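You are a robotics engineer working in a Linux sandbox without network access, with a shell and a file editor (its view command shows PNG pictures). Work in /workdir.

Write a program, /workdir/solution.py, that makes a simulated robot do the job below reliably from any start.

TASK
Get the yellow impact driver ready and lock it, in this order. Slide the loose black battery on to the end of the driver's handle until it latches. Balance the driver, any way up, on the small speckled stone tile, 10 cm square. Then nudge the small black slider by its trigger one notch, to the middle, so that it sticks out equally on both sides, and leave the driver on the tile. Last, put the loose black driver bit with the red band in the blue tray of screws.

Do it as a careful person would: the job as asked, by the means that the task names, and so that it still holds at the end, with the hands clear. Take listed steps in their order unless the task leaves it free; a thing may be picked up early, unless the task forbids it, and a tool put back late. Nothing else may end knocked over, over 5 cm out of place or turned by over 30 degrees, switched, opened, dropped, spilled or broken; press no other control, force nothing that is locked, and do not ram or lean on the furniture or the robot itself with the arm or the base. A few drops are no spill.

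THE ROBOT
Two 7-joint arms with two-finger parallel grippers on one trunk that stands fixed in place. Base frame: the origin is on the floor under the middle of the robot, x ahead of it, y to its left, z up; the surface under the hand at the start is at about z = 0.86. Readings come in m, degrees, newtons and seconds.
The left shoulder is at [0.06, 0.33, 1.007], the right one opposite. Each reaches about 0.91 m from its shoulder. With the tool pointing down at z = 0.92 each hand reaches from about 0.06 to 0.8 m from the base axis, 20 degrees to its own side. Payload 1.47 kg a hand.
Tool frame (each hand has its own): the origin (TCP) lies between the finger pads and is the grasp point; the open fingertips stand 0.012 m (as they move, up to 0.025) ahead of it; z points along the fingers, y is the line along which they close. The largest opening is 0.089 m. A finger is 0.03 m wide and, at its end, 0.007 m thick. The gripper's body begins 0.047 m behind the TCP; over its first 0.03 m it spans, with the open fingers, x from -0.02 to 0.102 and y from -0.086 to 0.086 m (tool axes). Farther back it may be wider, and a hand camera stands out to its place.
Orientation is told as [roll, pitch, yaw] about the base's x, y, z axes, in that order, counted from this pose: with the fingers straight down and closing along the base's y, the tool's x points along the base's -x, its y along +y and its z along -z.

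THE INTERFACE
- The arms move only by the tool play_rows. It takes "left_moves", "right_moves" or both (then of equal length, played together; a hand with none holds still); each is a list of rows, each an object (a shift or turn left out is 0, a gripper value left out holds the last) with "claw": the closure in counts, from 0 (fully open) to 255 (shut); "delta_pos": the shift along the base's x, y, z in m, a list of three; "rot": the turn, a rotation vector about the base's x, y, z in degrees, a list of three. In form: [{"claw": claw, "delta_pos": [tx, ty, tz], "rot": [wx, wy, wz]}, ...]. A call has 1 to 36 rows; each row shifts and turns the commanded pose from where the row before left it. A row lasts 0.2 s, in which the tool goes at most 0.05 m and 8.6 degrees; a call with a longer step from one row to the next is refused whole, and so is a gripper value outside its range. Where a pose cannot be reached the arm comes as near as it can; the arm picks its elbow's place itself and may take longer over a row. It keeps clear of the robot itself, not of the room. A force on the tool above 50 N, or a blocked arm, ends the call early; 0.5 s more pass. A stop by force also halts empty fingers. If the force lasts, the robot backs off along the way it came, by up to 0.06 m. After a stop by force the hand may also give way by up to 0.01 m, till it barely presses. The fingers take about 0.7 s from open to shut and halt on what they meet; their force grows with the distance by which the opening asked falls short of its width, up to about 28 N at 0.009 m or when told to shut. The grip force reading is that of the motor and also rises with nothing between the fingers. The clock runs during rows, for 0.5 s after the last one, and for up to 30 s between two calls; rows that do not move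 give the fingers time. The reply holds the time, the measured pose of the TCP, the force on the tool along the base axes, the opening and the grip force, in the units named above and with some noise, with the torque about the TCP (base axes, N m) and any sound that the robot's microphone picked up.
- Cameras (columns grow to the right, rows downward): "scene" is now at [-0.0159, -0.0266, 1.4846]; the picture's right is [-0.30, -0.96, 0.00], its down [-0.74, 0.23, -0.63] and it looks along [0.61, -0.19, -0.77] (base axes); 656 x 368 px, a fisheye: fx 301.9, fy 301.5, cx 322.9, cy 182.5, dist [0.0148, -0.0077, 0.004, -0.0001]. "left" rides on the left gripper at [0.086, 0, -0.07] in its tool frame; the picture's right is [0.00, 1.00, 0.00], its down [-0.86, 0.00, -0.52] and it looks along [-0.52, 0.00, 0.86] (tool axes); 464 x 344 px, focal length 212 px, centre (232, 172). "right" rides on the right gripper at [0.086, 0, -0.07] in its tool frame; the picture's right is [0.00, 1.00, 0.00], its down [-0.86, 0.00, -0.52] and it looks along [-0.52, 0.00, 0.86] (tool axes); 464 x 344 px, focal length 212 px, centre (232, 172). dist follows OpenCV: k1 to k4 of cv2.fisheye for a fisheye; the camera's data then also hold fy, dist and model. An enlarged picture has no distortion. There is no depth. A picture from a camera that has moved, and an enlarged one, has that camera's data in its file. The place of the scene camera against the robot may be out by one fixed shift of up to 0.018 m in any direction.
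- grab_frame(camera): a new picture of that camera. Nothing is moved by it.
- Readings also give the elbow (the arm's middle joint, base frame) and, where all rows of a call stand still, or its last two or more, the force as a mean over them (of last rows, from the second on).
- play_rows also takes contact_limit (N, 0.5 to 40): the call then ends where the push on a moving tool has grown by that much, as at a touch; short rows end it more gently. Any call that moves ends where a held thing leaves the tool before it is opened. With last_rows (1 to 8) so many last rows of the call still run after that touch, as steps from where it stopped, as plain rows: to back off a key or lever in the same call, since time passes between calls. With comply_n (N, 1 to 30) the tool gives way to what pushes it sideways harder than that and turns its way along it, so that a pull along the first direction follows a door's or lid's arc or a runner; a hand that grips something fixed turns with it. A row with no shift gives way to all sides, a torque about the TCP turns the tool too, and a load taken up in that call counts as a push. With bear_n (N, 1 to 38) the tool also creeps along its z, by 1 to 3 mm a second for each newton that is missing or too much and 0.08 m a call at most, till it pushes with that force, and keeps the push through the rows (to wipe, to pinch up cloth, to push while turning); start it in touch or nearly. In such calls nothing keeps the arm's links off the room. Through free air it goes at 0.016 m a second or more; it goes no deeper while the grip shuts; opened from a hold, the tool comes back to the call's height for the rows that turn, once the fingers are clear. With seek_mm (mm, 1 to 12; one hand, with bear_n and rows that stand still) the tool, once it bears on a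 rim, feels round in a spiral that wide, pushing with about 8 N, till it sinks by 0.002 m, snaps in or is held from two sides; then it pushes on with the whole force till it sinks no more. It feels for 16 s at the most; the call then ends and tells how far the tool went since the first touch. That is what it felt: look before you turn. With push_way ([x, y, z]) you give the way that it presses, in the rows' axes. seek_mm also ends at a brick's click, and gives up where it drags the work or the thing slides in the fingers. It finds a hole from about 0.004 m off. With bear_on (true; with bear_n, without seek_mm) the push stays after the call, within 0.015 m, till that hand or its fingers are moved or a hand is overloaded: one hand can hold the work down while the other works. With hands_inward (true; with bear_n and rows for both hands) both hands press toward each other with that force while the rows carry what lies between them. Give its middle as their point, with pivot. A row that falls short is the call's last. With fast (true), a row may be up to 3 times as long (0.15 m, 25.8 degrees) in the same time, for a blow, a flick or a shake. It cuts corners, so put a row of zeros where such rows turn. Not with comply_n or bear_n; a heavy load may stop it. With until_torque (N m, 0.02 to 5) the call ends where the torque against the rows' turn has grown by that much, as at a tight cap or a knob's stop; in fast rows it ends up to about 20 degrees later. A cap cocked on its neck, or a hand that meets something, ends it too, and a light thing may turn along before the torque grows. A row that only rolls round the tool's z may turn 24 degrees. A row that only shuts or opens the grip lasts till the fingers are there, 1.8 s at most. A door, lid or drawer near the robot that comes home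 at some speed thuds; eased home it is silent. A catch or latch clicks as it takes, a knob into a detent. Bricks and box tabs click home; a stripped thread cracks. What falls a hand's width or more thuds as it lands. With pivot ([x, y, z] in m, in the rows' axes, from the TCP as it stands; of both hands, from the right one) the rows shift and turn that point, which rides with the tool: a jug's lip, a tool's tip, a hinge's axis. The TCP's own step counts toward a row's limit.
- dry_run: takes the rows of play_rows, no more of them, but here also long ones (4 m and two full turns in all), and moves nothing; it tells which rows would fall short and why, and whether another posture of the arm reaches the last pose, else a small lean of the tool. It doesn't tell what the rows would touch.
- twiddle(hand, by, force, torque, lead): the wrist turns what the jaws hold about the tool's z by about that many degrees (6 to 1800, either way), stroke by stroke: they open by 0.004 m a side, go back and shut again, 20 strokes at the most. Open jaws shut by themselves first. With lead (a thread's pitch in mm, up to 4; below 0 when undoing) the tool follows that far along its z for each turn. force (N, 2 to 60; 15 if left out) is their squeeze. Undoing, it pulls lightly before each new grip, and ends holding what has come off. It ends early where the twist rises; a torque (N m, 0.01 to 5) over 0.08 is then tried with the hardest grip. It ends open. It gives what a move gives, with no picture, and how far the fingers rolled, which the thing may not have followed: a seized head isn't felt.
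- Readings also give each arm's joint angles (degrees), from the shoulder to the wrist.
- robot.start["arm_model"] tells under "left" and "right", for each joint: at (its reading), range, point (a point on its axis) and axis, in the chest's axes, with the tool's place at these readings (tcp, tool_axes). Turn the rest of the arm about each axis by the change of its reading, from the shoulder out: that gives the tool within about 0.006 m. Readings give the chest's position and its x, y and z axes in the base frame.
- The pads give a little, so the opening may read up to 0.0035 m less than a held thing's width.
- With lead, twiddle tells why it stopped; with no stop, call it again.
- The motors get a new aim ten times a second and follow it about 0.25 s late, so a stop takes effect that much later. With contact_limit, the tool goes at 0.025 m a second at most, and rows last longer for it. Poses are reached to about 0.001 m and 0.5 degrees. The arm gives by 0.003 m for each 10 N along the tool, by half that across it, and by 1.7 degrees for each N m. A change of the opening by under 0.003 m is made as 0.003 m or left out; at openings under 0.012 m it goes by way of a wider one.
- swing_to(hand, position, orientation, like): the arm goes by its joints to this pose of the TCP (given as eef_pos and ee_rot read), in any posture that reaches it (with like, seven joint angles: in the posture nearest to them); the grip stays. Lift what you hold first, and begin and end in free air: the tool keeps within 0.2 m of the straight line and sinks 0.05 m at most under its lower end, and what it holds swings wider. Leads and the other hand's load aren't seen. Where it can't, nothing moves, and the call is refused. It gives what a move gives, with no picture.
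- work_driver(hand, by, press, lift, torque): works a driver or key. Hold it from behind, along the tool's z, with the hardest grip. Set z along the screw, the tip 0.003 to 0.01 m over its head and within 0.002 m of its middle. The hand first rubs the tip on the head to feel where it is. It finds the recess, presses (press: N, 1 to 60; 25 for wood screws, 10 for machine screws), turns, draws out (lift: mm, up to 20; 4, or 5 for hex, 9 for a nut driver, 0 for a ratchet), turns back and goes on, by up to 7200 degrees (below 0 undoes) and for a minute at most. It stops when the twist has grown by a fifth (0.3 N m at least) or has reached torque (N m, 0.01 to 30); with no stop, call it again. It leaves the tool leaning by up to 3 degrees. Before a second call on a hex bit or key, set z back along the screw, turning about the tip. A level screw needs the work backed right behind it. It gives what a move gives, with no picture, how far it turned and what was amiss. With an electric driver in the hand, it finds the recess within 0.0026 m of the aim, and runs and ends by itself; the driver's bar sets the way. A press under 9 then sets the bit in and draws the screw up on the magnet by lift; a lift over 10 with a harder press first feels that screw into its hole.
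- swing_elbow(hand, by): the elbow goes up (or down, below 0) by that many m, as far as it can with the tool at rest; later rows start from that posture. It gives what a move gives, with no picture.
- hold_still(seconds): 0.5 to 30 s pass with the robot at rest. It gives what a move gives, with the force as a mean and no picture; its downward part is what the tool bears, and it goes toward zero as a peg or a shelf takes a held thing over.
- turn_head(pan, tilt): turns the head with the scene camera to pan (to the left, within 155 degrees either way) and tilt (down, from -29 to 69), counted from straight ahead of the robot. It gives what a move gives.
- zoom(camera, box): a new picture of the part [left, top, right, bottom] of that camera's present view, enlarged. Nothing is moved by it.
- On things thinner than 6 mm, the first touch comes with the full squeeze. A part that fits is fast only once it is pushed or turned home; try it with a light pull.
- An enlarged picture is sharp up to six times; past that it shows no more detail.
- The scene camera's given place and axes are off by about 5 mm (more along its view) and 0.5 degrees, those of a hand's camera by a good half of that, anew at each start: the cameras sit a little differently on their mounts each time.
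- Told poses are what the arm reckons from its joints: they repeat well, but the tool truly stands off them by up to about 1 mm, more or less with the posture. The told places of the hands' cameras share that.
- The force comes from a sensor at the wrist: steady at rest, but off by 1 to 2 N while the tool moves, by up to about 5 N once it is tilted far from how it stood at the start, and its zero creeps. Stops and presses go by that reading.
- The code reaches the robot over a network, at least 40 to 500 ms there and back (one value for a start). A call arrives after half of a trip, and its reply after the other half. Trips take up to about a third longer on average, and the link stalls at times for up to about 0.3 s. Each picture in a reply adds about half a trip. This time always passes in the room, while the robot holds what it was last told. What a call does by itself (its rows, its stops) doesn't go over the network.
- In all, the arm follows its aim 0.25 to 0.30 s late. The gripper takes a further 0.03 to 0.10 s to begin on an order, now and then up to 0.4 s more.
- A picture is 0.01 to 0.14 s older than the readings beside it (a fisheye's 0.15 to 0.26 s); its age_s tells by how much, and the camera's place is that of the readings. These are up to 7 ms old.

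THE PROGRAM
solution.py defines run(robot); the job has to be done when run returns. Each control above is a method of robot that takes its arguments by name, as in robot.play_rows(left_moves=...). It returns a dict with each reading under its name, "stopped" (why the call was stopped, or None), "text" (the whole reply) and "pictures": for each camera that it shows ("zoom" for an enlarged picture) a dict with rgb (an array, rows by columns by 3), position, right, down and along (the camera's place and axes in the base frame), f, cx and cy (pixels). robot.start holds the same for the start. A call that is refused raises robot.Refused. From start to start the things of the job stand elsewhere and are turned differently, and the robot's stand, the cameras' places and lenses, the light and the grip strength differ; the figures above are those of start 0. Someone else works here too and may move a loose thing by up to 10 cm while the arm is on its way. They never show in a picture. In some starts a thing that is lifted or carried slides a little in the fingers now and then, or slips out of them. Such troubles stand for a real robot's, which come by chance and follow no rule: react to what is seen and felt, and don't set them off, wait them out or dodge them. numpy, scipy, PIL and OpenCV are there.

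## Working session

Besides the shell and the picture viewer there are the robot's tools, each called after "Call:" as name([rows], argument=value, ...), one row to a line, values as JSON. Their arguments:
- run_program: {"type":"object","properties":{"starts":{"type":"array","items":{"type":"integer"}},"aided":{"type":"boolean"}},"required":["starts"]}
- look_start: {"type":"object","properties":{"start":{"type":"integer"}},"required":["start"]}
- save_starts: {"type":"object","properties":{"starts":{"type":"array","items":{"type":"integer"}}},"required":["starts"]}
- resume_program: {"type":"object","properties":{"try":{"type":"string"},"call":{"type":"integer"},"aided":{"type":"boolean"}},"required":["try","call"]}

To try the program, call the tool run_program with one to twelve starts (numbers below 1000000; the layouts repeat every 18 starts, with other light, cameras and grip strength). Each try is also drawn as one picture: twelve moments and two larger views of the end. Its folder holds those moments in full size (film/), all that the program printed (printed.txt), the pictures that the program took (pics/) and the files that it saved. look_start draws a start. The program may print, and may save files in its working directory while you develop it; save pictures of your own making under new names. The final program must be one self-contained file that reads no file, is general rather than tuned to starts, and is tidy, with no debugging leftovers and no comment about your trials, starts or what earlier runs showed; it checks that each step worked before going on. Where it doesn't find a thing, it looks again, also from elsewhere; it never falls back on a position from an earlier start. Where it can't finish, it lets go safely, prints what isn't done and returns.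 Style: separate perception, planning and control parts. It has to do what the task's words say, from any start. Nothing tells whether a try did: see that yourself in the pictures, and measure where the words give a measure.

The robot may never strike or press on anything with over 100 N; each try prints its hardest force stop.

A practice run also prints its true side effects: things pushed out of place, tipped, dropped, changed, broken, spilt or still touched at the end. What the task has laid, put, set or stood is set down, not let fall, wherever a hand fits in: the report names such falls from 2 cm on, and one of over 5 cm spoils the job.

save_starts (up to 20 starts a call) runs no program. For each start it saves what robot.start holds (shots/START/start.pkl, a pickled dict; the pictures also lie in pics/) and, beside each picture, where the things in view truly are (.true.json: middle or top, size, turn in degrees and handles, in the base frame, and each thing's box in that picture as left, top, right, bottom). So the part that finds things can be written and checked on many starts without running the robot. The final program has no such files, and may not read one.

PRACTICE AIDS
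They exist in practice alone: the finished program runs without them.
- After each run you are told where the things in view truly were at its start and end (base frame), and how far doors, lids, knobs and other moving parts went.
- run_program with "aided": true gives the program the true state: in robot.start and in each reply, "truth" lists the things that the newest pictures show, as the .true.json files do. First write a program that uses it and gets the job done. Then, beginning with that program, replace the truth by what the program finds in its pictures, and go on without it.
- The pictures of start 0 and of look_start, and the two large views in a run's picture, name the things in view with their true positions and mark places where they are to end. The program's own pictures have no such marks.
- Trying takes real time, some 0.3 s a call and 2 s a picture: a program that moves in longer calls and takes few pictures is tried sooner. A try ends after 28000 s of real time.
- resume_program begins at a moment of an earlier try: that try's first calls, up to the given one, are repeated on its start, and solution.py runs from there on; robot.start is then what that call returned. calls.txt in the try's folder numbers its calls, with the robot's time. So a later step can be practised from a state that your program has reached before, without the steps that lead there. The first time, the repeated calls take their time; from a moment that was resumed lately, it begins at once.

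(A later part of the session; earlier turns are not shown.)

```bash
cd /workdir; cat src/d_planning.py; cat src/e_control.py
```

```text
# ======================================================================================================================
# Planning
# ======================================================================================================================

# Hand poses in the frames of the things.
BATTERY_GRIP = tool_pose((0, 0, 0.030), 0, 20)
TOP_GRIP = BATTERY_SEAT * BATTERY_GRIP
WATCH_GRIP = TOP_GRIP.moved((0.022, 0, 0))
HANDLE_GRIP = Pose((-0.0115, 0, 0.116), turn("y", -7)) * tool_pose((0, 0, 0), 90, 70)
HANDLE_APPROACH = HANDLE_GRIP.backed(0.09).raised(0.02)
FOOT_VIEW = TOP_GRIP.moved((-0.025, 0, 0.03))
SLIDE_RUN_UP = 0.035
HOVER = 0.075
CARRY_LIFT = 0.042
BIT_OPENING = 0.024
HOME = {"left": tool_pose((0.33, 0.21, 1.22), 190, 0), "right": tool_pose((0.33, -0.25, 1.22), 170, 0)}
HOME_POSTURE = {"left": (42, -28, -11, 100, -5, 107, -139), "right": (68, -36, -27, 100, -17, 112, -131)}
LOOKOUTS = ((0, HOME),
            (20, {"left": tool_pose((0.3, 0.06, 1.2), 205, 0), "right": tool_pose((0.42, -0.3, 1.22), 200, 10)}),
            (-20, {"left": tool_pose((0.42, 0.3, 1.22), 160, 10), "right": tool_pose((0.3, -0.1, 1.2), 155, 0)}))
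LONGEST_SPAN = 0.64
ELBOW_ROOM = 0.02


class Arm:
    """The kinematics of one arm."""

    def __init__(self, start, side):
        model = start["arm_model"][side]
        chest = Pose(start["chest position"], np.array(start["chest axes"]).T)
        self.readings = np.array(model["at"], float)
        self.limits = np.array(model["range"], float) + (4, -4)
        self.points = chest(model["point"])
        self.axes = np.array(model["axis"], float) @ chest.R.T
        self.axes /= np.linalg.norm(self.axes, axis=1, keepdims=True)
        self.tool = chest * Pose(model["tcp"], np.array(model["tool_axes"]).T)
        self.roll_sense = np.sign(self.axes[6] @ self.tool.R[:, 2])

    def forward(self, joints):
        """The tool's pose, and a point and the direction of each joint's axis."""
        turns = Rotation.from_rotvec(self.axes * (joints - self.readings)[:, None], degrees=True).as_matrix()
        link, points, axes = Pose(), [], []
        for point, axis, R in zip(self.points, self.axes, turns):
            points.append(link(point))
            axes.append(link.R @ axis)
            link = link * Pose(point - R @ point, R)
        return link * self.tool, np.array(points), np.array(axes)

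    def span(self, joints):
        """The distance from the shoulder to the wrist."""
        points = self.forward(joints)[1]
        return np.linalg.norm(points[4] - points[0])

    def solve(self, goal, joints, any_roll=False):
        """Joint angles near the given ones that reach the goal, or None. With any_roll the last may go round."""
        joints = np.array(joints, float)
        longest = max(LONGEST_SPAN, self.span(joints))
        for _ in range(40):
            tool, points, axes = self.forward(joints)
            error = np.r_[goal.p - tool.p, 0.3 * np.radians(rotation_vector(goal.R @ tool.R.T))]
            if np.linalg.norm(error) < 0.001:
                in_range = self.limits[6, 0] <= joints[6] <= self.limits[6, 1]
                return joints if in_range and np.linalg.norm(points[4] - points[0]) <= longest else None
            jacobian = np.vstack([np.cross(axes, tool.p - points).T, 0.3 * axes.T])
            step = np.degrees(jacobian.T @ np.linalg.solve(jacobian @ jacobian.T + 2e-4 * np.eye(6), error))
            joints += step * min(1.0, 25 / np.abs(step).max())
            joints[:6] = np.clip(joints[:6], *self.limits[:6].T)
            if any_roll:
                joints[6] = wrap(joints[6])
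        return None

    def follow(self, poses, joints):
        """The joint angles along a row of poses, or None where one is out of reach."""
        postures = []
        for pose in poses:
            joints = self.solve(pose, joints)
            if joints is None:
                return None
            postures.append(joints)
        return postures

    def posture(self, goal):
        """Joint angles with the elbow up that reach the goal, or None."""
        seed = self.readings.copy()
        seed[0] += wrap(bearing(goal.p - self.points[0]) - bearing(self.tool.p - self.points[0])) * self.axes[0, 2]
        spin = rotation_vector(self.forward(seed)[0].R.T @ goal.R)[2]
        seed[6] = wrap(seed[6] + spin * self.roll_sense)
        return self.solve(goal, seed, any_roll=True)

    def balls(self, joints):
        """Balls (x, y, z, radius) that cover the forearm and the wrist."""
        tool, points, _ = self.forward(joints)
        line = np.vstack([np.linspace(points[3], points[4], 7), np.linspace(points[4], tool((0, 0, -0.247)), 3)])
        return np.column_stack([line, [0.065] * 6 + [0.05] * 4])


class Room:
    """What a hand has to keep clear of: things, each part taken as a box, and the balls of the other hand."""

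    def __init__(self, things, other_hand=None):
        self.other_hand = other_hand
        self.things = [(pose.inverse(), np.array([piece.corners.min(0) for piece in shape.parts]),
                        np.array([piece.corners.max(0) for piece in shape.parts])) for shape, pose in things]

    def clearance(self, balls):
        least = 1.0
        if self.other_hand is not None:
            gaps = np.linalg.norm(balls[:, None, :3] - self.other_hand[:, :3], axis=2)
            least = (gaps - balls[:, 3:] - self.other_hand[:, 3]).min()
        for into_thing, low, high in self.things:
            points = into_thing(balls[:, :3])[:, None]
            outside = np.maximum(np.maximum(low - points, points - high), 0)
            least = min(least, (np.linalg.norm(outside, axis=2) - balls[:, 3:]).min())
        return least

    def leeway(self, arm, balls, poses):
        """The least clearance of hand and arm at these poses; below zero where one is out of reach."""
        least = min(self.clearance(carried(balls, pose)) for pose in poses)
        first = arm.posture(poses[0]) if least > 0 else None
        postures = None if first is None else arm.follow(poses, first)
        if postures is None:
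            return -1.0
        return min(least, *(self.clearance(arm.balls(joints)) - ELBOW_ROOM for joints in postures))


class Path:
    """Straight legs through points, along which the hand swivels about the vertical and changes its lean."""

    def __init__(self, start, goal, vias=(), long_way=False):
        self.start = start
        self.swivel = wrap(bearing(goal.R[:, 1]) - bearing(start.R[:, 1]))
        if long_way:
            self.swivel -= np.copysign(360.0, self.swivel)
        self.tilt = rotation_vector(turn("z", -self.swivel) @ goal.R @ start.R.T)
        self.points = np.array([start.p, *vias, goal.p])
        legs = np.diff(self.points, axis=0)
        self.lengths = np.linalg.norm(legs, axis=1)
        # The hand turns on the legs that go across, and keeps its bearing on those that go up or down.
        across = np.linalg.norm(legs[:, :2], axis=1) + 1e-6
        self.shares = np.r_[0, np.cumsum(across) / across.sum()]

    def poses(self, step, twist, ease=False):
        """Poses along the path, at most so far apart; with ease each leg starts and ends slowly."""
        poses, angle = [], np.hypot(self.swivel, np.linalg.norm(self.tilt))
        for leg, length in enumerate(self.lengths):
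            first, last = self.shares[leg:leg + 2]
            count = int(np.ceil((1.5 if ease else 1) * max(length / step, angle * (last - first) / twist, 0.01)))
            for s in np.arange(1, count + 1) / count:
                s = s * s * (3 - 2 * s) if ease else s
                share = first + s * (last - first)
                tilt = Rotation.from_rotvec(share * self.tilt, degrees=True).as_matrix()
                poses.append(Pose(self.points[leg] + s * (self.points[leg + 1] - self.points[leg]),
                                  turn("z", share * self.swivel) @ tilt @ self.start.R))
        return poses


def detours(start, goal):
    """Lists of points to go by, the shortest and lowest first: up to some height, across, and down."""
    options = [(0.0, [])]
    low, high = sorted((start[2], goal[2]))
    corners = [[]] + [[xy] for xy in product(np.arange(0.2, 0.63, 0.07), np.arange(-0.35, 0.43, 0.07))]
    for z, corner in product([high] + [z for z in (0.98, 1.06, 1.15, 1.22) if z > low + 0.01], corners):
        points = [np.r_[start[:2], max(z, start[2])], *(np.r_[xy, z] for xy in corner),
                  np.r_[goal[:2], max(z, goal[2])]]
        length = np.linalg.norm(np.diff([start, *points, goal], axis=0), axis=1).sum()
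        vias = [point for point in points if min(np.linalg.norm(point - end) for end in (start, goal)) > 0.002]
        options.append((length + 0.05 * len(corner) + 0.5 * max(z - high, 0), vias))
    return [vias for _, vias in sorted(options, key=lambda option: option[0])]


def routes(arm, joints, start, goal, balls, room):
    """Paths to the goal that keep clear of the room, the best first; at last a few whose reach is in doubt."""
    tightest = min(room.clearance(carried(balls, pose)) for pose in (start, goal))
    doubtful = []
    for margin, long_way in product((0.03, 0.012), (False, True)):
        margin = min(margin, tightest - 0.003)
        paths = (Path(start, goal, vias, long_way) for vias in detours(start.p, goal.p))
        clear = (path for path in paths
                 if room.clearance(np.vstack([carried(balls, pose) for pose in path.poses(0.02, 10)])) >= margin)
        for rank, path in enumerate(islice(clear, 25)):
            postures = arm.follow(path.poses(0.02, 10), joints)
            if postures is None:
                doubtful += [path] * (rank < 3)
            elif room.clearance(np.vstack([arm.balls(posture) for posture in postures])) > min(margin, 0.01):
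                yield path
    yield from doubtful


def fitting_leeway(arms, driver, battery, others):
    """The least clearance that the hands have for fitting the battery to a driver that stands here."""
    if abs(wrap(driver.yaw - 180)) > 30 or not (0.34 < driver.p[0] < 0.5 and -0.18 < driver.p[1] < 0.02):
        return -1.0
    hand, grip = hand_balls(FULL_OPENING), battery * BATTERY_GRIP
    holding = carried(hand_balls(HANDLE_DEPTH), driver * HANDLE_GRIP)
    to_handle = [driver * HANDLE_APPROACH, driver * HANDLE_GRIP.backed(0.04), driver * HANDLE_GRIP]
    to_battery = [grip.raised(height) for height in (HOVER, 0.04, 0.02, 0)]
    to_foot = [driver * FOOT_VIEW, driver * TOP_GRIP.moved((-0.015, 0, 0))]
    return min(Room([(BATTERY, battery), *others]).leeway(arms["right"], hand, to_handle),
               Room([(DRIVER, driver)], holding).leeway(arms["left"], hand, to_battery),
               Room([]).leeway(arms["left"], hand, to_foot))


def fitting_site(arms, battery, others, is_bare):
    """A free place on the table where the driver can stand for fitting, or None."""
    corners = np.vstack([piece.corners for piece in DRIVER.parts])
    body = np.column_stack([corners, np.zeros(len(corners))])
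    ground = np.array([(x, y, 0) for x in np.arange(-0.07, 0.125, 0.01) for y in np.arange(-0.035, 0.04, 0.01)]
                      + [(x, y, 0) for x in np.arange(-0.03, 0.02, 0.01) for y in np.arange(0.04, 0.13, 0.01)])
    room, rated = Room([(BATTERY, battery), *others]), []
    for x, y, yaw in product(np.arange(0.37, 0.48, 0.02), np.arange(-0.16, 0.01, 0.02), (180, 165, 195)):
        site = upright(x, y, TABLE_Z, yaw)
        rating = (min(room.clearance(carried(body, site)), 0.03) + 0.2 * is_bare(site(ground)).mean()
                  - 0.05 * np.hypot(x - 0.43, y + 0.09) - 0.0002 * abs(yaw - 180))
        rated.append((rating, site))
    best = None
    for rating, site in sorted(rated, key=lambda item: -item[0])[:40]:
        leeway = min(fitting_leeway(arms, site, battery, others), room.clearance(carried(body, site)))
        if leeway > 0.006 and (best is None or rating + min(leeway, 0.02) > best[0]):
            best = (rating + min(leeway, 0.02), site)


def foot_grip(arms, driver, site, room):
    """A hand and its grip on the driver's foot, in the driver's frame, to carry it to the site."""
    hand = hand_balls(FULL_OPENING)
    for lean, side, heading in product((0, -15, 15, -30, 30), ("right", "left"), (180, 0)):
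        grip = tool_pose((-0.002, 0, 0.172), heading, lean)
        ends = [[(place * grip).raised(height) for height in (HOVER, 0)] for place in (driver, site)]
        if all(room.leeway(arms[side], hand, poses) > 0.01 for poses in ends):
            rolls = [arms[side].posture(poses[0])[6] for poses in ends]
            if abs(rolls[0] - rolls[1]) < 200:
                return side, grip
    raise Setback("no hand can move the driver")


def slider_touch(side, stand_off):
    """The shut fingers' pose, in the driver's frame, with their upper edge that far from the slider's middle."""
    pose = tool_pose(SLIDER_MIDDLE + (0, side * stand_off, 0.002), 90 * side, 50)
    return pose * Pose((FINGER_HALF_WIDTH, 0, -finger_reach(0)))


def bit_grips():
    """Grips on the bit, in its frame, with the fingertips' lowest corner on the table, and what each costs."""
    grips = []
    for lean, roll, along, heading in product((0, 15, -15, 30, -30), (0, 9, -9), (0, 0.018, -0.018), (0, 180)):
        corner = Pose((-np.sign(lean) * 0.008, 0, -finger_reach(0)))
        grip = Pose((along, 0, 0), turn("x", roll)) * tool_pose((0, 0, 0), heading, lean) * corner
        grips.append((0.0003 * abs(lean) + 0.0015 * abs(roll) + 0.4 * abs(along),
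                      grip.raised(0.007 * abs(np.sin(np.radians(lean))))))
    return sorted(grips, key=lambda item: item[0])


def bit_places(tray, is_free):
    """Places for the bit on the tray's floor with their ratings, those that are clear of the screws first."""
    ground = np.array([(x, y, 0) for x in np.arange(-0.042, 0.043, 0.006) for y in np.arange(-0.016, 0.017, 0.004)])
    places = []
    for x, y in product(np.arange(-0.03, 0.031, 0.015), np.arange(-0.036, 0.037, 0.006)):
        place = tray * Pose((x, y, TRAY_FLOOR_Z))
        places.append((is_free(place(ground)).mean() - 0.5 * abs(x) - 1.0 * abs(y), place))
    return sorted(places, key=lambda item: -item[0])


def bit_place(arm, grip, places, room):
    """The first of the places that this grip can serve, with its rating; None if there is none."""
    hand = hand_balls(0.016)
    for rating, place in places[:25]:
        for pose in (place, place * upright(0, 0, 0, 180)):
            if room.leeway(arm, hand, [(pose * grip).raised(height) for height in (0.06, 0.03, 0.012)]) > 0.006:
                return rating, pose
    return None


def bit_plan(arms, bit, places, room):
    """The best way to move the bit, as (rating, hand, grip, place), or None."""
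    hand, best = hand_balls(BIT_OPENING), None
    for (cost, grip), side in product(bit_grips(), ("left", "right")):
        bonus = 0.03 - cost - 0.002 * (side == "right")
        if best is not None and best[0] >= 0.02 + bonus + 0.02 * places[0][0]:
            continue
        leeway = room.leeway(arms[side], hand, [(bit * grip).raised(height) for height in (HOVER, 0.04, 0)])
        found = bit_place(arms[side], grip, places, room) if leeway > 0.003 else None
        if found is not None:
            rating = 2 * min(leeway, 0.01) + bonus + 0.02 * found[0]
            if best is None or rating > best[0]:
                best = (rating, side, grip, found[1])
    return best


def stand_on_tile(arms, tile, side, tray, bit):
    """The driver's pose on the tile that turns that side to the right hand and leaves most room for the bit."""
    places = bit_places(tray, lambda points: np.ones(len(points)))
    around, best = Room([(TRAY, tray)]), None
    for yaw in (-30, -15, -45, 0, -60, 15):
        driver = upright(*tile.p[:2], TABLE_Z + TILE_HEIGHT, yaw + 180 * (side > 0))
        driver = driver.moved(driver.R @ (0.003, 0, 0))
        pushing = [driver * slider_touch(side, 0.07).raised(0.03), driver * slider_touch(side, 0.02)]
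        holding = [(driver * WATCH_GRIP).raised(0.05), driver * WATCH_GRIP, driver * TOP_GRIP]
        leeway = min(around.leeway(arms["right"], hand_balls(0), pushing),
                     around.leeway(arms["left"], hand_balls(FULL_OPENING), holding))
        if leeway < 0:
            continue
        plan = bit and bit_plan(arms, bit, places, Room([(FITTED, driver), (TILE, tile), (TRAY, tray)]))
        rating = min(leeway, 0.02) + (plan[0] if plan else 0) - 0.0001 * abs(yaw + 30)
        if best is None or rating > best[0]:
            best = (rating, driver)
        if rating > 0.08:
            break
    if best is None:
        raise Setback("the tile is out of reach")
    return best[1]


# ======================================================================================================================
# Control
# ======================================================================================================================

MOST_ROWS = 36


def claw_for(opening):
    return int(np.clip(round(255 * (1 - opening / FULL_OPENING)), 0, 255))


class Hand:
    """Moves one arm and keeps its latest readings."""

    def __init__(self, robot, side, readings):
        self.robot, self.side, self.readings = robot, side, readings
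        self.arm = Arm(robot.start, side)
        self.load = []
        self.way_back = []
        self.empty_force = np.zeros(3)
        self.heard_snap = False

    def note(self, reply):
        self.readings.update(reply)
        self.heard_snap |= "snap" in reply["text"] or "click" in reply["text"]
        return reply

    def read(self, name):
        return np.array(self.readings[f"{self.side}_{name}"], float)

    @property
    def pose(self):
        return hand_pose(self.readings, self.side)

    @property
    def opening(self):
        return float(self.read("width"))

    @property
    def holds(self):
        return self.read("grasp_force") > 5 and self.opening > 0.002

    def force(self):
        """The force on the tool at rest, beyond what it read when it was last tared."""
        self.note(self.robot.hold_still(seconds=0.5))
        return self.read("mean force") - self.empty_force

    def tare(self):
        self.empty_force = self.empty_force + self.force()

    def play(self, rows, touch=None):
        """Plays rows. With touch they end at that force, and the reply tells whether they did."""
        options = {} if touch is None else {"contact_limit": touch}
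        for first in range(0, len(rows), MOST_ROWS):
            reply = self.note(self.robot.play_rows(**{f"{self.side}_moves": rows[first:first + MOST_ROWS]}, **options))
            if reply["stopped"]:
                if touch is None or "as much as was asked" not in reply["stopped"]:
                    raise Setback(f"the {self.side} hand was {reply['stopped']}")
                break
        return reply

    def rows_through(self, poses):
        return [{"delta_pos": (b.p - a.p).tolist(), "rot": rotation_vector(b.R @ a.R.T).tolist()}
                for a, b in zip([self.pose] + poses, poses)]

    def follow(self, path, goal, touch=None):
        gentle = bool(self.load)
        poses = path.poses(0.03, 8, ease=True) if gentle else path.poses(0.04, 8)
        if self.play(self.rows_through(poses), touch)["stopped"]:
            raise Setback(f"the {self.side} hand met something on its way")
        if 0.003 < np.linalg.norm(self.pose.p - goal.p) < 0.02:
            self.play(self.rows_through([goal]), touch or 8)
        if np.linalg.norm(self.pose.p - goal.p) > 0.006:
            raise Setback(f"the {self.side} hand fell short")

    def move(self, goal, touch=None):
        """Goes straight to the goal."""
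        path = Path(self.pose, goal)
        if path.lengths.sum() > 0.001 or np.hypot(path.swivel, np.linalg.norm(path.tilt)) > 0.7:
            self.follow(path, goal, touch)

    def travel(self, goal, room):
        """Goes to the goal by a way that is in reach and clear of the room."""
        balls = hand_balls(self.opening, self.load)
        for path in routes(self.arm, self.read("joint angles"), self.pose, goal, balls, room):
            rows = self.rows_through(path.poses(0.08, 25))
            if len(rows) <= MOST_ROWS:
                if "would fall short" not in self.robot.dry_run(**{f"{self.side}_moves": rows})["text"]:
                    return self.follow(path, goal)
        raise Setback(f"the {self.side} hand has no free way")

    def take_posture(self, joints):
        """Brings the arm into that posture and the hand back to where it is, if the arm finds a way."""
        if np.abs(self.read("joint angles") - joints).max() > 15:
            with suppress(self.robot.Refused):
                self.note(self.robot.swing_to(hand=self.side, position=self.read("eef_pos").tolist(),
                                              orientation=self.read("ee_rot").tolist(), like=list(joints)))

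    def shift(self, vector, step=0.01, touch=None):
        """Shifts the commanded pose, so that a press across the way is kept."""
        count = int(np.ceil(np.linalg.norm(vector) / step - 1e-6)) or 1
        return self.play([{"delta_pos": (np.asarray(vector) / count).tolist()}] * count, touch)

    def lower_to_touch(self, depth, force=3.0):
        """Goes down slowly, by depth at most; tells whether it touched."""
        return bool(self.shift(-depth * UP, step=0.0015, touch=force)["stopped"])

    def set_opening(self, opening):
        self.play([{"claw": claw_for(opening)}])

    def grip(self, width, slack=0.005):
        """Shuts the fingers and checks that they hold something of that width."""
        self.set_opening(0)
        if abs(self.opening - width) > slack:
            raise Setback(f"the {self.side} hand did not get its grip")

    def bear(self, push):
        """Moves up or down until the tool bears that upward force."""
        for _ in range(10):
            excess = self.force()[2] - push
            if abs(excess) < 1.2:
                return
            self.shift(np.clip(0.00038 * excess, -0.004, 0.004) * UP, step=0.002)

    def unload(self):
        """Lets what lies under the held thing take its weight, without pressing on it."""
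        self.bear(0)

    def release(self, opening=FULL_OPENING):
        """Opens a little first, so that the thing settles between the fingers."""
        self.load = []
        self.set_opening(min(opening, self.opening + 0.007))
        if opening > self.opening + 0.004:
            self.set_opening(opening)
```

```bash
cd /workdir; cat src/f_job.py; cat src/z_dev.py; cat dev/data.py; cat dev/tl.sh; ls dev runs
```

```text
# ======================================================================================================================
# The job
# ======================================================================================================================

SEAT_DOUBT, SLIDE_STEP = 0.006, 0.002
SLIDER_TOLERANCE = 0.0007
MOST_SETBACKS = 10


class Job:
    def __init__(self, robot):
        readings = dict(robot.start)
        self.robot = robot
        self.left, self.right = Hand(robot, "left", readings), Hand(robot, "right", readings)
        self.hands = {"left": self.left, "right": self.right}
        self.arms = {side: hand.arm for side, hand in self.hands.items()}
        self.eyes = Eyes(robot, readings)
        self.at = {}
        self.carried_name = None
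        self.slider_side = None
        self.latched = self.balanced = self.locked = self.stowed = False

    # ------------------------------------------------------------------------------------------------ what is where

    @property
    def driver_shape(self):
        return FITTED if self.latched else DRIVER

    def things(self, *without):
        shapes = (self.driver_shape, BATTERY, TILE, TRAY, BIT)
        return [(shape, self.at[shape.name]) for shape in shapes if shape.name in self.at and shape.name not in without]

    def room(self, hand, *without):
        other = self.right if hand is self.left else self.left
        return Room(self.things("bit", *without), carried(hand_balls(other.opening), other.pose))

    def send(self, hand, goal):
        if np.linalg.norm(hand.pose.p - goal.p) > 0.01:
            hand.travel(goal, self.room(hand))
        if goal is HOME[hand.side]:
            hand.take_posture(HOME_POSTURE[hand.side])

    def survey(self, *needed):
        """Takes both hands out of the way, the higher one first, and finds the things; at need from elsewhere."""
        found = {}
        for pan, poses in LOOKOUTS:
            for hand in sorted(self.hands.values(), key=lambda hand: -hand.pose.p[2]):
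                self.send(hand, poses[hand.side])
            self.eyes.look_around(pan)
            for shape in (self.driver_shape, BATTERY, TILE, TRAY, BIT):
                if not (shape is BATTERY and self.latched):
                    z = TABLE_Z + TILE_HEIGHT * (shape is FITTED and self.balanced)
                    pose = self.eyes.find(shape, z, self.at.get(shape.name))
                    if pose is not None:
                        found[shape.name] = self.at[shape.name] = pose
            missing = [name for name in ("driver", "tile", "tray", *needed) if name not in found]
            if not missing:
                self.at = found
                return
        raise Setback(f"the {missing[0]} cannot be found")

    def approach(self, hand, shape, *stages, freedom=ON_TABLE):
        """Brings the hand to poses in the thing's frame, one after the other, and looks again at each."""
        hand.travel(self.at[shape.name] * stages[0], self.room(hand))
        others = [] if shape.name == "driver" else self.things(shape.name)
        for stage in stages:
            expected = self.at[shape.name]
            hand.move(expected * stage)
            seen = self.eyes.look(hand.side, shape, expected, others, freedom)
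            if seen is None or apart(seen, expected) > 0.03:
                raise Setback(f"the {shape.name} is not where it was")
            self.at[shape.name] = seen
        hand.move(seen * stages[-1])
        return seen

    # ------------------------------------------------------------------------------------------ taking and setting down

    def take(self, hand, shape, grip, width):
        """Goes straight to the grip and shuts the hand on the thing."""
        goal = self.at[shape.name] * grip
        hand.move(goal, touch=5)
        hand.tare()
        hand.grip(width)
        hand.load = placed(shape.parts, grip.inverse())
        hand.way_back = [goal.raised(CARRY_LIFT), goal]
        self.carried_name = shape.name

    def lift(self, hand, height, weight):
        hand.move(hand.pose.raised(height))
        if abs(hand.force()[2] + weight) > 0.3 * weight + 1:
            raise Setback(f"the {hand.side} hand does not bear the weight it should")

    def held_pose(self, hand, shape, grip):
        """The grip as it is now, for the thing may have slid in the fingers."""
        seen = self.eyes.look_in_hand(hand.side, shape, hand.pose * grip.inverse())
        if seen is not None:
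            grip = seen.inverse() * hand.pose
            hand.load = placed(shape.parts, grip.inverse())
        return grip

    def set_down(self, hand, goal, opening=FULL_OPENING):
        """Lowers what the hand holds until it rests, and lets go."""
        if not hand.lower_to_touch(hand.pose.p[2] - goal.p[2] + 0.008):
            raise Setback("nothing lies under what is to be set down")
        hand.unload()
        hand.release(opening)

    def put_back(self, hand):
        first, *between, goal = hand.way_back
        if apart(hand.pose, goal) > 0.01:
            hand.move(hand.pose.raised(0.012), touch=8)
            hand.travel(first, self.room(hand, self.carried_name))
            for pose in between:
                hand.move(pose, touch=6)
        self.set_down(hand, goal)

    def let_go(self):
        """Puts back what the hands carry, opens them and draws them back."""
        for hand in (self.left, self.right):
            if hand.load and hand.holds:
                self.put_back(hand)
            if hand.holds:
                hand.release()
            hand.load = []
            if Room(self.things()).clearance(carried(hand_balls(hand.opening), hand.pose)) < 0.025:
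                hand.move(hand.pose.backed(0.06).raised(0.01))

    # ------------------------------------------------------------------------------------------------- the battery

    def move_driver(self):
        """Carries the driver by its foot to where both hands can work on it."""
        others = self.things("driver", "battery")
        site = fitting_site(self.arms, self.at["battery"], others, self.eyes.bare_table())
        if site is None:
            raise Setback("there is no room to fit the battery")
        side, grip = foot_grip(self.arms, self.at["driver"], site, Room(self.things("driver", "bit")))
        hand = self.hands[side]
        hand.set_opening(FULL_OPENING)
        self.approach(hand, DRIVER, grip.raised(HOVER), grip.raised(0.035))
        self.take(hand, DRIVER, grip, FOOT_WIDTH)
        self.lift(hand, CARRY_LIFT, DRIVER_WEIGHT)
        hand.travel((site * grip).raised(CARRY_LIFT), self.room(hand, "driver"))
        self.set_down(hand, site * grip)
        self.at["driver"] = site
        hand.move(hand.pose.raised(0.05))

    def hold_handle(self):
        self.right.set_opening(FULL_OPENING)
        driver = self.approach(self.right, DRIVER, HANDLE_APPROACH, HANDLE_GRIP.backed(0.06), freedom=(ALONG, ACROSS))
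        if fitting_leeway(self.arms, driver, self.at["battery"], self.things("driver", "battery", "bit")) < 0:
            raise Setback("the driver no longer stands where the battery can be fitted")
        self.right.move(driver * HANDLE_GRIP, touch=4)
        self.right.grip(HANDLE_DEPTH)

    def fetch_battery(self):
        self.left.set_opening(FULL_OPENING)
        battery = self.approach(self.left, BATTERY, BATTERY_GRIP.raised(HOVER), BATTERY_GRIP.raised(0.045))
        self.take(self.left, BATTERY, BATTERY_GRIP, BATTERY_WIDTH)
        self.lift(self.left, 0.025, BATTERY_WEIGHT)
        away = (battery.p - self.at["driver"].p) * (1, 1, 0)
        aside = self.left.pose.moved(0.04 * away / np.linalg.norm(away)).raised(0.02)
        self.left.way_back = [aside, self.left.pose, battery * BATTERY_GRIP]
        self.left.move(aside)
        self.left.travel(self.at["driver"] * FOOT_VIEW, self.room(self.left, "battery"))

    def rest_battery(self, forward, sideways):
        """Lowers the battery on to the foot; gives how much higher than usual the hand then stands."""
        goal = self.at["driver"] * TOP_GRIP.moved((forward, sideways, 0))
        self.left.move(goal.at_height(self.left.pose.p[2]))
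        if not self.left.lower_to_touch(self.left.pose.p[2] - goal.p[2] + 0.008):
            raise Setback("the battery did not come to rest on the foot")
        return self.left.pose.p[2] - goal.p[2]

    def renew_grip(self):
        """Lets the foot bear the battery and takes it again, level and deep in the fingers."""
        hand, load = self.left, self.left.load
        hand.move(hand.pose.raised(0.008))
        self.rest_battery(0.018, 0)
        hand.unload()
        hand.release(BATTERY_WIDTH + 0.007)
        hand.move(self.at["driver"] * TOP_GRIP.moved((0.018, 0, 0)))
        hand.grip(BATTERY_WIDTH)
        hand.load = load
        hand.move(hand.pose.raised(0.008))

    def sight_foot(self):
        """Finds the driver's foot from above, after setting the driver straight if it leans in the right hand."""
        self.left.move(self.at["driver"] * FOOT_VIEW, touch=8)
        for _ in range(3):
            seen = self.eyes.look_at_foot(self.at["driver"])
            if seen is None:
                raise Setback("the driver's foot cannot be seen")
            self.at["driver"] = upright(*seen((0, 0, FOOT_TOP_Z))[:2], TABLE_Z, seen.yaw)
            if abs(seen.R[2, 1]) < np.sin(np.radians(2)):
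                return
            self.at["driver"] = upright(*seen.p[:2], TABLE_Z, seen.yaw)
            self.right.move(self.at["driver"] * seen.inverse() * self.right.pose, touch=10)

    def slide_battery(self, sideways, press):
        """Rests the battery on the front of the foot, slides it to the rear and presses it home as it gets there."""
        hand, rear = self.left, -self.at["driver"].R[:, 0]
        if self.rest_battery(SLIDE_RUN_UP, sideways) > 0.003:
            self.renew_grip()
            self.rest_battery(SLIDE_RUN_UP, sideways)
        hand.heard_snap = False
        hand.shift((SLIDE_RUN_UP - SEAT_DOUBT) * rear)
        for _ in np.arange(-SEAT_DOUBT, SEAT_DOUBT + 0.001, SLIDE_STEP):
            hand.bear(press - BATTERY_WEIGHT)
            hand.bear(-2)
            if hand.heard_snap:
                break
            hand.shift(SLIDE_STEP * rear)
            if hand.force() @ -rear > 6:
                break

    def battery_holds(self):
        """Tries the latch with a light pull upward."""
        hand, seat_z = self.left, self.left.pose.p[2]
        while hand.pose.p[2] < seat_z + 0.005:
            hand.shift(0.0012 * UP)
            if hand.force()[2] < -BATTERY_WEIGHT - 3:
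                hand.unload()
                return True
        return False

    def fit_battery(self):
        if "battery" not in self.at:
            self.survey("battery")
        others = self.things("driver", "battery", "bit")
        if fitting_leeway(self.arms, self.at["driver"], self.at["battery"], others) < 0.004:
            self.move_driver()
            self.survey("battery")
            return
        self.hold_handle()
        self.fetch_battery()
        for sideways, press in ((0, 17), (0, 25), (0.003, 22), (-0.003, 22)):
            self.sight_foot()
            try:
                self.slide_battery(sideways, press)
            except Setback:
                if not self.left.holds:
                    raise
            if self.battery_holds():
                break
            self.left.move(self.left.pose.raised(0.015), touch=8)
        else:
            raise Setback("the battery does not latch")
        self.latched = True
        del self.at["battery"]
        self.left.release()
        self.left.move(self.at["driver"] * WATCH_GRIP)
        self.slider_side = np.sign(self.eyes.slider_offset(self.at["driver"]) or -1)
        self.take(self.left, FITTED, TOP_GRIP, BATTERY_WIDTH)
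        self.right.release()
        self.right.move(self.at["driver"] * HANDLE_APPROACH)
        self.right.move(self.right.pose.backed(0.03).raised(0.08))
        print("The battery is latched.")

    # ---------------------------------------------------------------------------------------------------- the tile

    def balance_driver(self):
        hand = self.left
        if not hand.load:
            hand.set_opening(FULL_OPENING)
            self.approach(hand, FITTED, WATCH_GRIP.moved((0.03, 0, 0.055)), TOP_GRIP.raised(0.045))
            self.take(hand, FITTED, TOP_GRIP, BATTERY_WIDTH)
        stand = stand_on_tile(self.arms, self.at["tile"], self.slider_side, self.at["tray"], self.at.get("bit"))
        self.lift(hand, TABLE_Z + CARRY_LIFT - self.at["driver"].p[2], DRIVER_WEIGHT + BATTERY_WEIGHT)
        grip = self.held_pose(hand, FITTED, TOP_GRIP)
        for _ in range(4):
            hand.travel(stand.at_height(TABLE_Z + CARRY_LIFT) * grip, self.room(hand, "driver"))
            expected = self.at["tile"]
            in_hand = [(FITTED, hand.pose * grip.inverse())]
            tile = self.eyes.look("left", TILE, expected, in_hand)
            if tile is None:
                self.eyes.look_around(others=in_hand)
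                tile = self.eyes.find(TILE)
            if tile is None:
                raise Setback("the tile is not where it was")
            self.at["tile"] = tile
            if apart(tile, expected) < 0.008:
                break
            stand = stand_on_tile(self.arms, tile, self.slider_side, self.at["tray"], self.at.get("bit"))
        grip = self.held_pose(hand, FITTED, grip)
        hand.move(stand.raised(0.014) * grip)
        self.set_down(hand, stand * grip)
        self.at["driver"] = stand
        hand.move(stand * WATCH_GRIP)
        seen = self.eyes.look("left", FITTED, stand)
        if seen is None or apart(seen, self.at["tile"]) > 0.025:
            raise Setback("the driver does not stand on the tile")
        self.at["driver"] = seen
        self.balanced = True
        print("The driver stands on the tile.")

    # -------------------------------------------------------------------------------------------------- the slider

    def steady_driver(self):
        hand = self.left
        if np.linalg.norm(hand.pose.p - (self.at["driver"] * WATCH_GRIP).p) > 0.015:
            hand.set_opening(FULL_OPENING)
            self.approach(hand, FITTED, WATCH_GRIP.moved((0.03, 0, 0.055)), WATCH_GRIP.raised(0.045))
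        hand.move(self.at["driver"] * WATCH_GRIP, touch=4)
        hand.grip(BATTERY_WIDTH)

    def nudge_slider(self, offset):
        """Pushes the end that sticks out more, in small steps, while the left camera watches the other end."""
        hand, driver, side = self.right, self.at["driver"], np.sign(offset)
        clear = driver * slider_touch(side, 0.07).raised(0.03)
        hand.set_opening(0)
        hand.travel(clear, self.room(hand))
        hand.move(driver * slider_touch(side, 0.05))
        hand.move(driver * slider_touch(side, SLIDER_HALF_LENGTH + abs(offset) + 0.004), touch=4)
        hand.tare()
        inward = -side * driver.R[:, 1]
        while abs(driver.inverse()(hand.pose.p)[1]) > abs(slider_touch(side, SLIDER_HALF_LENGTH - 0.005).p[1]):
            left_to_go = side * self.eyes.slider_offset(driver, hidden_side=side)
            if left_to_go < 0.0003 or hand.force() @ -inward > 25:
                break
            hand.shift(np.clip(0.5 * left_to_go, 0.0004, 0.0012) * inward)
        hand.move(driver * slider_touch(side, 0.05))
        hand.move(clear)

    def centre_slider(self):
        self.send(self.right, HOME["right"])
        self.steady_driver()
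        for _ in range(4):
            offset = self.eyes.slider_offset(self.at["driver"])
            if offset is None:
                raise Setback("the slider cannot be seen")
            if abs(offset) < SLIDER_TOLERANCE:
                break
            if np.sign(offset) != self.slider_side:
                self.slider_side, self.balanced = np.sign(offset), False
                raise Setback("the slider sticks out on the far side")
            self.nudge_slider(offset)
        else:
            raise Setback("the slider does not come to the middle")
        self.left.release()
        self.left.move(self.left.pose.backed(0.055))
        self.locked = True
        print(f"The slider is {1000 * abs(offset):.1f} mm from the middle.")
        self.survey()

    # ----------------------------------------------------------------------------------------------------- the bit

    def stow_bit(self):
        if "bit" not in self.at:
            self.survey("bit")
        places = bit_places(self.at["tray"], self.eyes.free_floor(self.at["tray"]))
        plan = bit_plan(self.arms, self.at["bit"], places, Room(self.things("bit")))
        if plan is None:
            raise Setback("no hand can get at the bit")
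        _, side, grip, place = plan
        hand = self.hands[side]
        hand.set_opening(BIT_OPENING)
        bit = self.approach(hand, BIT, grip.raised(HOVER), grip.raised(0.03))
        hand.move((bit * grip).raised(0.01))
        if not hand.lower_to_touch(0.018):
            raise Setback("the fingers did not find the table")
        hand.shift(0.0015 * UP)
        hand.tare()
        hand.grip(BIT_THICKNESS, slack=0.004)
        hand.load = placed(BIT.parts, grip.inverse())
        hand.way_back, self.carried_name = [hand.pose.raised(0.05), hand.pose], BIT.name
        hand.move(hand.pose.raised(0.06))
        hand.travel((place * grip).raised(0.06), self.room(hand))
        hand.move((place * grip).raised(0.02), touch=4)
        self.set_down(hand, place * grip, opening=0.016)
        hand.move(hand.pose.raised(0.07))
        self.survey("bit")
        inside = self.at["tray"].inverse()(self.at["bit"].p)
        self.stowed = abs(inside[0]) < 0.085 and abs(inside[1]) < 0.06
        if self.stowed:
            print("The bit lies in the tray.")

    # ------------------------------------------------------------------------------------------------ the whole job

    def open_steps(self):
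        steps = ((self.latched, self.fit_battery, "fitting the battery"),
                 (self.balanced, self.balance_driver, "balancing the driver on the tile"),
                 (self.locked, self.centre_slider, "centring the slider"),
                 (self.stowed, self.stow_bit, "putting the bit in the tray"))
        return [(step, name) for done, step, name in steps if not done]

    def run(self):
        for _ in range(MOST_SETBACKS):
            try:
                self.let_go()
                self.survey()
                for _ in range(8):
                    if not self.open_steps():
                        return
                    self.open_steps()[0][0]()
            except (Setback, self.robot.Refused) as trouble:
                print(f"Setback: {trouble}.")
                self.trouble(trouble)
        print("Not done:", "; ".join(name for _, name in self.open_steps()))


def run(robot):
    Job(robot).run()

# ---- DEV
import traceback,time,pickle
LOG=open('log.txt','w'); TRUTH={}; NP=[0]
NAMES={'driver':'yellow impact driver','battery':'yellow impact driver battery','tile':'black countertop sample','tray':'screw tray','bit':'driver bit','slider':'yellow impact driver direction slider'}
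def log(*a): LOG.write(' '.join(str(x) for x in a).replace(', ',',')+'\n'); LOG.flush()
def true_pose(name):
    t=TRUTH[name]; c=np.array(t['centre']); P=upright(c[0],c[1],t['foot_top_z'][0],t['yaw'])
    return P*Pose((-0.0295,0,0)) if name=='driver' else P
_note=Hand.note
def note(self,r):
    _note(self,r); P=self.pose
    ex=[l for l in r['text'].split('\n') if l.startswith('heard')]; fr=sys._getframe(1).f_code.co_name
    if fr=='force' and not ex and not VERBOSE[0]: return r
    log('%6.1f %s %s p%s F%s M%s w%.4f'%(r['time_s'],self.side[0],fr[0],P.p.round(4).tolist(),(self.read('mean force') if fr=='force' else self.read('contact_force')).tolist(),self.read('moment').tolist(),self.opening),ex or '',(r['stopped'] or '')[:130].replace('the force on the tool changed by as much as was asked','TOUCH')[:(45 if 'as was asked' in (r['stopped'] or '') else 130)])
    return r
import sys
VERBOSE=[0]
Hand.note=note
def picture(self,camera,box=None):
    r=self.robot.grab_frame(camera=camera) if box is None else self.robot.zoom(camera=camera,box=[int(e) for e in box])
    for t in r.get('truth',[]):
        for k,v in NAMES.items():
            if t['name']==v: TRUTH[k]=t
    p=r['pictures'][camera if box is None else 'zoom']; NP[0]+=1
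    who=sys._getframe(2).f_code.co_name
    pickle.dump(dict(p=p,camera=camera,gain=self.gains.get(camera),truth=dict(TRUTH),readings={k:v for k,v in self.readings.items() if k.startswith(('left_','right_'))}),open('p%03d_%s_%s.pkl'%(NP[0],who.strip('<>'),camera),'wb'))
    return p
Eyes.picture=picture
def _show(x):
    if isinstance(x,Pose): return '%s/%.1f'%(x.p.round(4).tolist(),x.yaw)+(' tilt%s'%np.degrees(x.R[2,:2]).round(1).tolist() if x.R[2,2]<0.99999 else '')
    if isinstance(x,(float,np.floating)): return '%.4f'%x
    return str(getattr(x,'name',getattr(x,'side',x if isinstance(x,(int,str,bool,type(None))) else '')))
def _wrap(cls,name,after):
    f=getattr(cls,name)
    def g(self,*a,**k):
        if not after: log('==',name,*[_show(x) for x in a if not isinstance(x,Pose)])
        t=time.process_time(); r=f(self,*a,**k)
        if after: log('  see#%d'%NP[0],name,*[_show(x) for x in a if not isinstance(x,(Pose,float))],'->',_show(r),MATCH[-1:] if name!='slider_offset' else TRUTH.get('slider',{}).get('now',''))
        if name in('slide_battery','renew_grip'): print('  ',name,a,r)
        return r
    setattr(cls,name,g)
MATCH=[]; _match=View.match
def match(self,*a):
    m=_match(self,*a); MATCH.append(round(float(m),2)); return m
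View.match=match
for _n in 'survey approach take lift set_down put_back let_go move_driver hold_handle fetch_battery renew_grip slide_battery balance_driver steady_driver nudge_slider stow_bit'.split(): _wrap(Job,_n,0)
for _n in 'find look look_in_hand look_at_foot slider_offset'.split(): _wrap(Eyes,_n,1)
def trouble(self,e):
    log('!!',e); log(' '.join(l.split(', in ')[-1] for l in traceback.format_exc().split('\n') if l.startswith('  File')))
    self.n_trouble=getattr(self,'n_trouble',0)+1
    if self.n_trouble>=MAXT: raise SystemExit
Job.trouble=trouble
MAXT=6
def run(robot):
    try: Job(robot).run()
    except SystemExit: print('gave up')
import pickle,glob,json,time,sys
exec(''.join(open('/workdir/src/'+f).read() for f in ['a_geometry.py','c_perception.py','d_planning.py']))
from PIL import Image
NAMES={'driver':'yellow impact driver','battery':'yellow impact driver battery','tile':'black countertop sample','tray':'screw tray','bit':'driver bit','slider':'yellow impact driver direction slider'}
SH={'driver':DRIVER,'battery':BATTERY,'tile':TILE,'tray':TRAY,'bit':BIT}
def true_pose(name,t):
    c=np.array(t['centre']); z=t['foot_top_z'][0]
    if name=='bit': z=c[2]-0.0035
    if name=='driver': z=c[2]-0.088
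    if name=='battery': z=c[2]-0.023
    P=upright(c[0],c[1],z,t['yaw'])
    if name=='driver': P=P*Pose((-0.0295,0,0))
    return P
def dumps(pat,runs='*'):
    for f in sorted(glob.glob(f'/workdir/runs/{runs}/d*_{pat}.pkl')): yield f.split('runs/')[1][:-4],pickle.load(open(f,'rb'))
def shot(s):
    st=pickle.load(open(f'/workdir/shots/{s}/start.pkl','rb')); T={}
    for c in ['scene','right','left']:
        for t in json.load(open(f'/workdir/shots/{s}/pics/000_{c}.true.json'))['things']:
            for k,v in NAMES.items():
                if t['name']==v: T[k]=t
    return st,T
def sheet(ims,cols,path='/workdir/dev/t.png',scale=1):
    h=max(i.shape[0] for i in ims); w=max(i.shape[1] for i in ims); rows=-(-len(ims)//cols)
    W=np.zeros((rows*h,cols*w,3),np.uint8)
    for k,i in enumerate(ims):
        i=np.clip(i,0,255).astype(np.uint8); i=np.dstack([i]*3) if i.ndim==2 else i
        W[k//cols*h:k//cols*h+i.shape[0],k%cols*w:k%cols*w+i.shape[1]]=i
    if scale!=1: W=cv2.resize(W,None,fx=scale,fy=scale,interpolation=cv2.INTER_AREA)
    Image.fromarray(W).save(path)
def outline(rgb,lab,col=(0,255,0)):
    e=(lab!=np.roll(lab,1,0))|(lab!=np.roll(lab,1,1)); o=np.clip(rgb,0,255).astype(np.uint8).copy(); o[e]=col; return o
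def full(v,parts,P):
    lab,w=v.paint(v.in_order(parts,P),P); L=np.zeros(v.rgb.shape[:2],np.uint8); L[w]=lab; return L
SYM={'tile':90,'tray':180,'bit':180}
def err(name,P,T):
    d=T.inverse()(P.p)*1000; s=SYM.get(name,360); return np.r_[d[:2],(P.yaw-T.yaw+s/2)%s-s/2]
_G={}
def gain(n,c):
    r=n.split('/')[0]
    if r not in _G:
        d=pickle.load(open(f'/workdir/runs/{r}/d001_survey.pkl','rb')); _G[r]={k:white_balance(d[k]) for k in('scene','left','right')}
    return _G[r][c]
PAL={'table':(200,160,120),'black':(0,0,0),'yellow':(255,220,0),'red':(255,0,0),'blue':(0,60,255),'stone':(170,170,170)}
def classes(v):
    o=np.zeros(v.rgb.shape,np.float32)+(0,140,0)
    for k in ['table','stone','blue','black','yellow','red']:
        s=v.shares[k][...,None]; o=o*(1-s)+s*np.array(PAL[k])
    o[~v.open]=o[~v.open]*0.5+(127,0,127)
    return o
def mview(n,d,c,key=None):
    v=View(d[key or c],gain(n,c))
    if 'readings' in d:
        for s in('left','right'): v.mask(hand_parts(d['readings'][s+'_width']),hand_pose(d['readings'],s),1)
    return v
def pics(run,pat='*'):
    for f in sorted(glob.glob(f'/workdir/runs/{run}/p*_{pat}.pkl')): yield f.split('runs/')[1][:-4],pickle.load(open(f,'rb'))
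def pview(d,hands=('left','right')):
    v=View(d['p'],d['gain'] if d['gain'] is not None else white_balance(d['p']))
    for s in hands: v.mask(hand_parts(d['readings'][s+'_width']),hand_pose(d['readings'],s),1)
    return v
#!/bin/bash
# brief log
grep -E "^(==|!!|  see|run )|heard|limit|blocked|left the" /workdir/runs/$1/log.txt | cut -c1-${2:-150}
dev:
build.sh
data.py
exp1.py
exp2.py
exp_latch.py
exp_tol.py
kin.py
lib0.py
m1.png
m2.png
m3.png
mont.py
plan_test.py
rect.py
slides.py
sub.py
summ.py
t.png
t1.py
t2.png
t_col.py
t_eyes.py
t_eyes2.py
t_find.py
t_look.py
t_route.py
t_route2.py
t_shape.py
t_slider.py
tile.py
tl.sh
v1.py

runs:
002_start0
003_start0
004_start0
005_start0
006_start0
007_start0
008_start0
009_start0
010_start0
011_start0
012_start0
013_start0
014_start5
015_start5
016_start5
017_start13
017_start5
017_start6
017_start7
018_start10
018_start5
019_start0
019_start11
019_start16
019_start2
019_start4
019_start8
020_start3
021_start13
021_start16
021_start4
022_start18
022_start19
022_start21
022_start24
```

```bash
cd /workdir; ls runs/022_start21; bash dev/tl.sh 022_start21 | tail -60; cat dev/t_slider.py
```

```text
calls.txt
film
film.png
log.txt
p001_look_around_scene.pkl
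p002_look_around_left.pkl
p003_look_around_right.pkl
p004_look_right.pkl
p005_look_right.pkl
p006_look_left.pkl
p007_look_left.pkl
p008_look_at_foot_left.pkl
p009_slider_offset_left.pkl
p010_look_in_hand_left.pkl
p011_look_left.pkl
p012_look_left.pkl
p013_look_in_hand_left.pkl
p014_look_left.pkl
p015_slider_offset_left.pkl
p016_slider_offset_left.pkl
p017_slider_offset_left.pkl
p018_slider_offset_left.pkl
p019_slider_offset_left.pkl
p020_slider_offset_left.pkl
p021_slider_offset_left.pkl
p022_slider_offset_left.pkl
p023_slider_offset_left.pkl
p024_look_around_scene.pkl
p025_look_around_left.pkl
p026_look_around_right.pkl
p027_find_left.pkl
p028_look_left.pkl
p029_look_left.pkl
p030_look_around_scene.pkl
p031_look_around_left.pkl
p032_look_around_right.pkl
p033_find_scene.pkl
p034_look_around_scene.pkl
p035_look_around_left.pkl
p036_look_around_right.pkl
p037_find_scene.pkl
p038_find_scene.pkl
p039_find_scene.pkl
p040_find_scene.pkl
p041_look_around_scene.pkl
p042_look_around_left.pkl
p043_look_around_right.pkl
p044_find_scene.pkl
p045_look_around_scene.pkl
p046_look_around_left.pkl
p047_look_around_right.pkl
p048_look_around_scene.pkl
p049_look_around_left.pkl
p050_look_around_right.pkl
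p051_find_scene.pkl
p052_find_scene.pkl
p053_look_around_scene.pkl
p054_look_around_left.pkl
p055_look_around_right.pkl
p056_find_scene.pkl
p057_look_around_scene.pkl
p058_look_around_left.pkl
p059_look_around_right.pkl
p060_find_scene.pkl
p061_find_scene.pkl
p062_find_scene.pkl
p063_look_around_scene.pkl
p064_look_around_left.pkl
p065_look_around_right.pkl
p066_find_scene.pkl
p067_look_around_scene.pkl
p068_look_around_left.pkl
p069_look_around_right.pkl
p070_find_scene.pkl
p071_find_scene.pkl
p072_find_scene.pkl
p073_find_left.pkl
p074_find_left.pkl
p075_find_left.pkl
p076_find_right.pkl
p077_find_right.pkl
p078_find_right.pkl
p079_find_scene.pkl
p080_look_around_scene.pkl
p081_look_around_left.pkl
p082_look_around_right.pkl
p083_find_scene.pkl
p084_find_scene.pkl
p085_find_scene.pkl
p086_find_left.pkl
p087_find_left.pkl
p088_find_left.pkl
p089_find_right.pkl
p090_find_right.pkl
p091_find_right.pkl
p092_find_scene.pkl
p093_find_scene.pkl
p094_find_scene.pkl
p095_look_around_scene.pkl
p096_look_around_left.pkl
p097_look_around_right.pkl
p098_find_scene.pkl
p099_look_around_scene.pkl
p100_look_around_left.pkl
p101_look_around_right.pkl
p102_find_scene.pkl
p103_find_scene.pkl
p104_find_scene.pkl
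p105_find_left.pkl
p106_find_left.pkl
p107_find_left.pkl
p108_find_right.pkl
p109_find_right.pkl
p110_find_scene.pkl
p111_look_around_scene.pkl
p112_look_around_left.pkl
p113_look_around_right.pkl
p114_find_scene.pkl
p115_find_scene.pkl
p116_find_scene.pkl
p117_find_left.pkl
p118_find_left.pkl
p119_find_left.pkl
p120_find_scene.pkl
p121_find_scene.pkl
p122_find_scene.pkl
p123_look_around_scene.pkl
p124_look_around_left.pkl
p125_look_around_right.pkl
p126_find_scene.pkl
p127_look_around_scene.pkl
p128_look_around_left.pkl
p129_look_around_right.pkl
p130_find_scene.pkl
p131_look_around_scene.pkl
p132_look_around_left.pkl
p133_look_around_right.pkl
p134_find_scene.pkl
pics
printed.txt
solution.py
  see#55 find tray -> [0.5768,0.0007,0.86]/89.4 [0.6]
  see#56 find bit None -> None [-0.21]
  see#59 find driver -> [0.3149,0.0795,0.88]/-30.6 [0.6]
  see#59 find tile -> [0.3168,0.0829,0.86]/1.6 [0.56]
  see#62 find tray -> [0.5783,0.0046,0.86]/89.9 [0.6]
  see#62 find bit None -> None [-0.1]
  see#65 find driver -> [0.3142,0.0758,0.88]/-30.8 [0.66]
  see#65 find tile -> [0.7178,-0.3034,0.86]/-178.4 [-1.0]
  see#65 find tray -> [0.5767,-0.0019,0.86]/88.7 [0.59]
  see#66 find bit None -> None [-0.14]
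!! the bit cannot be found
run g stow_bit g survey
== let_go
== survey
  see#69 find driver -> [0.3144,0.078,0.88]/-30.2 [0.62]
  see#78 find tile -> None [0.48]
  see#78 find tray -> [0.5765,0.0008,0.86]/86.5 [0.6]
  see#79 find bit None -> None [-0.07]
  see#82 find driver -> [0.3147,0.0793,0.88]/-31.0 [0.61]
  see#91 find tile -> None [0.26]
  see#94 find tray -> [0.577,0.0052,0.86]/90.8 [0.58]
  see#94 find bit None -> None [-0.2]
  see#97 find driver -> [0.3144,0.0755,0.88]/-30.5 [0.67]
  see#97 find tile -> [0.6968,-0.311,0.86]/179.6 [-1.0]
  see#97 find tray -> [0.5776,-0.001,0.86]/-88.7 [0.58]
  see#98 find bit None -> None [-0.19]
== stow_bit
== survey bit
  see#101 find driver -> [0.3144,0.0785,0.88]/-29.9 [0.6]
  see#109 find tile -> [0.7256,0.0575,0.86]/-177.3 [0.47]
  see#109 find tray -> [0.5763,0.0002,0.86]/87.2 [0.61]
  see#110 find bit None -> None [-0.21]
  see#113 find driver -> [0.3145,0.0795,0.88]/-30.8 [0.62]
  see#119 find tile -> [0.3152,0.0827,0.86]/-88.0 [0.61]
  see#122 find tray -> [0.5783,0.0063,0.86]/-89.1 [0.6]
  see#122 find bit None -> None [-0.17]
  see#125 find driver -> [0.3142,0.0756,0.88]/-30.7 [0.67]
  see#125 find tile -> [0.3138,0.0778,0.86]/-87.3 [0.65]
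  see#125 find tray -> [0.5768,-0.0,0.86]/90.0 [0.6]
  see#126 find bit None -> None [-0.17]
!! the bit cannot be found
run g stow_bit g survey
== let_go
== survey
  see#129 find driver -> [0.3146,0.0783,0.88]/-31.3 [0.62]
  see#129 find tile -> [0.3143,0.0803,0.86]/-87.2 [0.44]
  see#129 find tray -> [0.5762,0.0009,0.86]/87.0 [0.6]
  see#130 find bit None -> [0.6018,0.0119,0.86]/89.9 [-0.08]
== stow_bit
!! no hand can get at the bit
run g stow_bit
== let_go
== survey
  see#133 find driver -> [0.3147,0.0785,0.88]/-31.2 [0.61]
  see#133 find tile -> [0.3142,0.0802,0.86]/-87.1 [0.43]
  see#133 find tray -> [0.5757,0.0009,0.86]/86.9 [0.6]
  see#134 find bit -> [0.6021,0.0113,0.86]/88.9 [-0.12]
== stow_bit
!! no hand can get at the bit
run g stow_bit
exec(open('/workdir/dev/data.py').read())
rng=np.random.default_rng(1); last=None
for n,d in dumps('slider','01[89]*'):
    v=mview(n,d,'left','z'); G=Pose(*d['guess'])*upright(*rng.normal(0,0.002,2),0,rng.normal(0,0.7)); h=d['hidden']; true=-d['truth']['slider']['now']
    P=polish([v],DRIVER.parts,G,(ALONG,ACROSS,HEIGHT,YAW),rounds=(0.5,0.2))
    L=[slider_length(v,P,s) for s in(-1,1)]
    if n[:11]!=last: print('\n'+n[4:11],end=' '); last=n[:11]
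    print('%s%.1f:%s|%s'%('h' if h else '',true*1000,*['-' if l is None else '%.1f'%(1000*(l-s*true)) for l,s in zip(L,(-1,1))]),end=' ')
```

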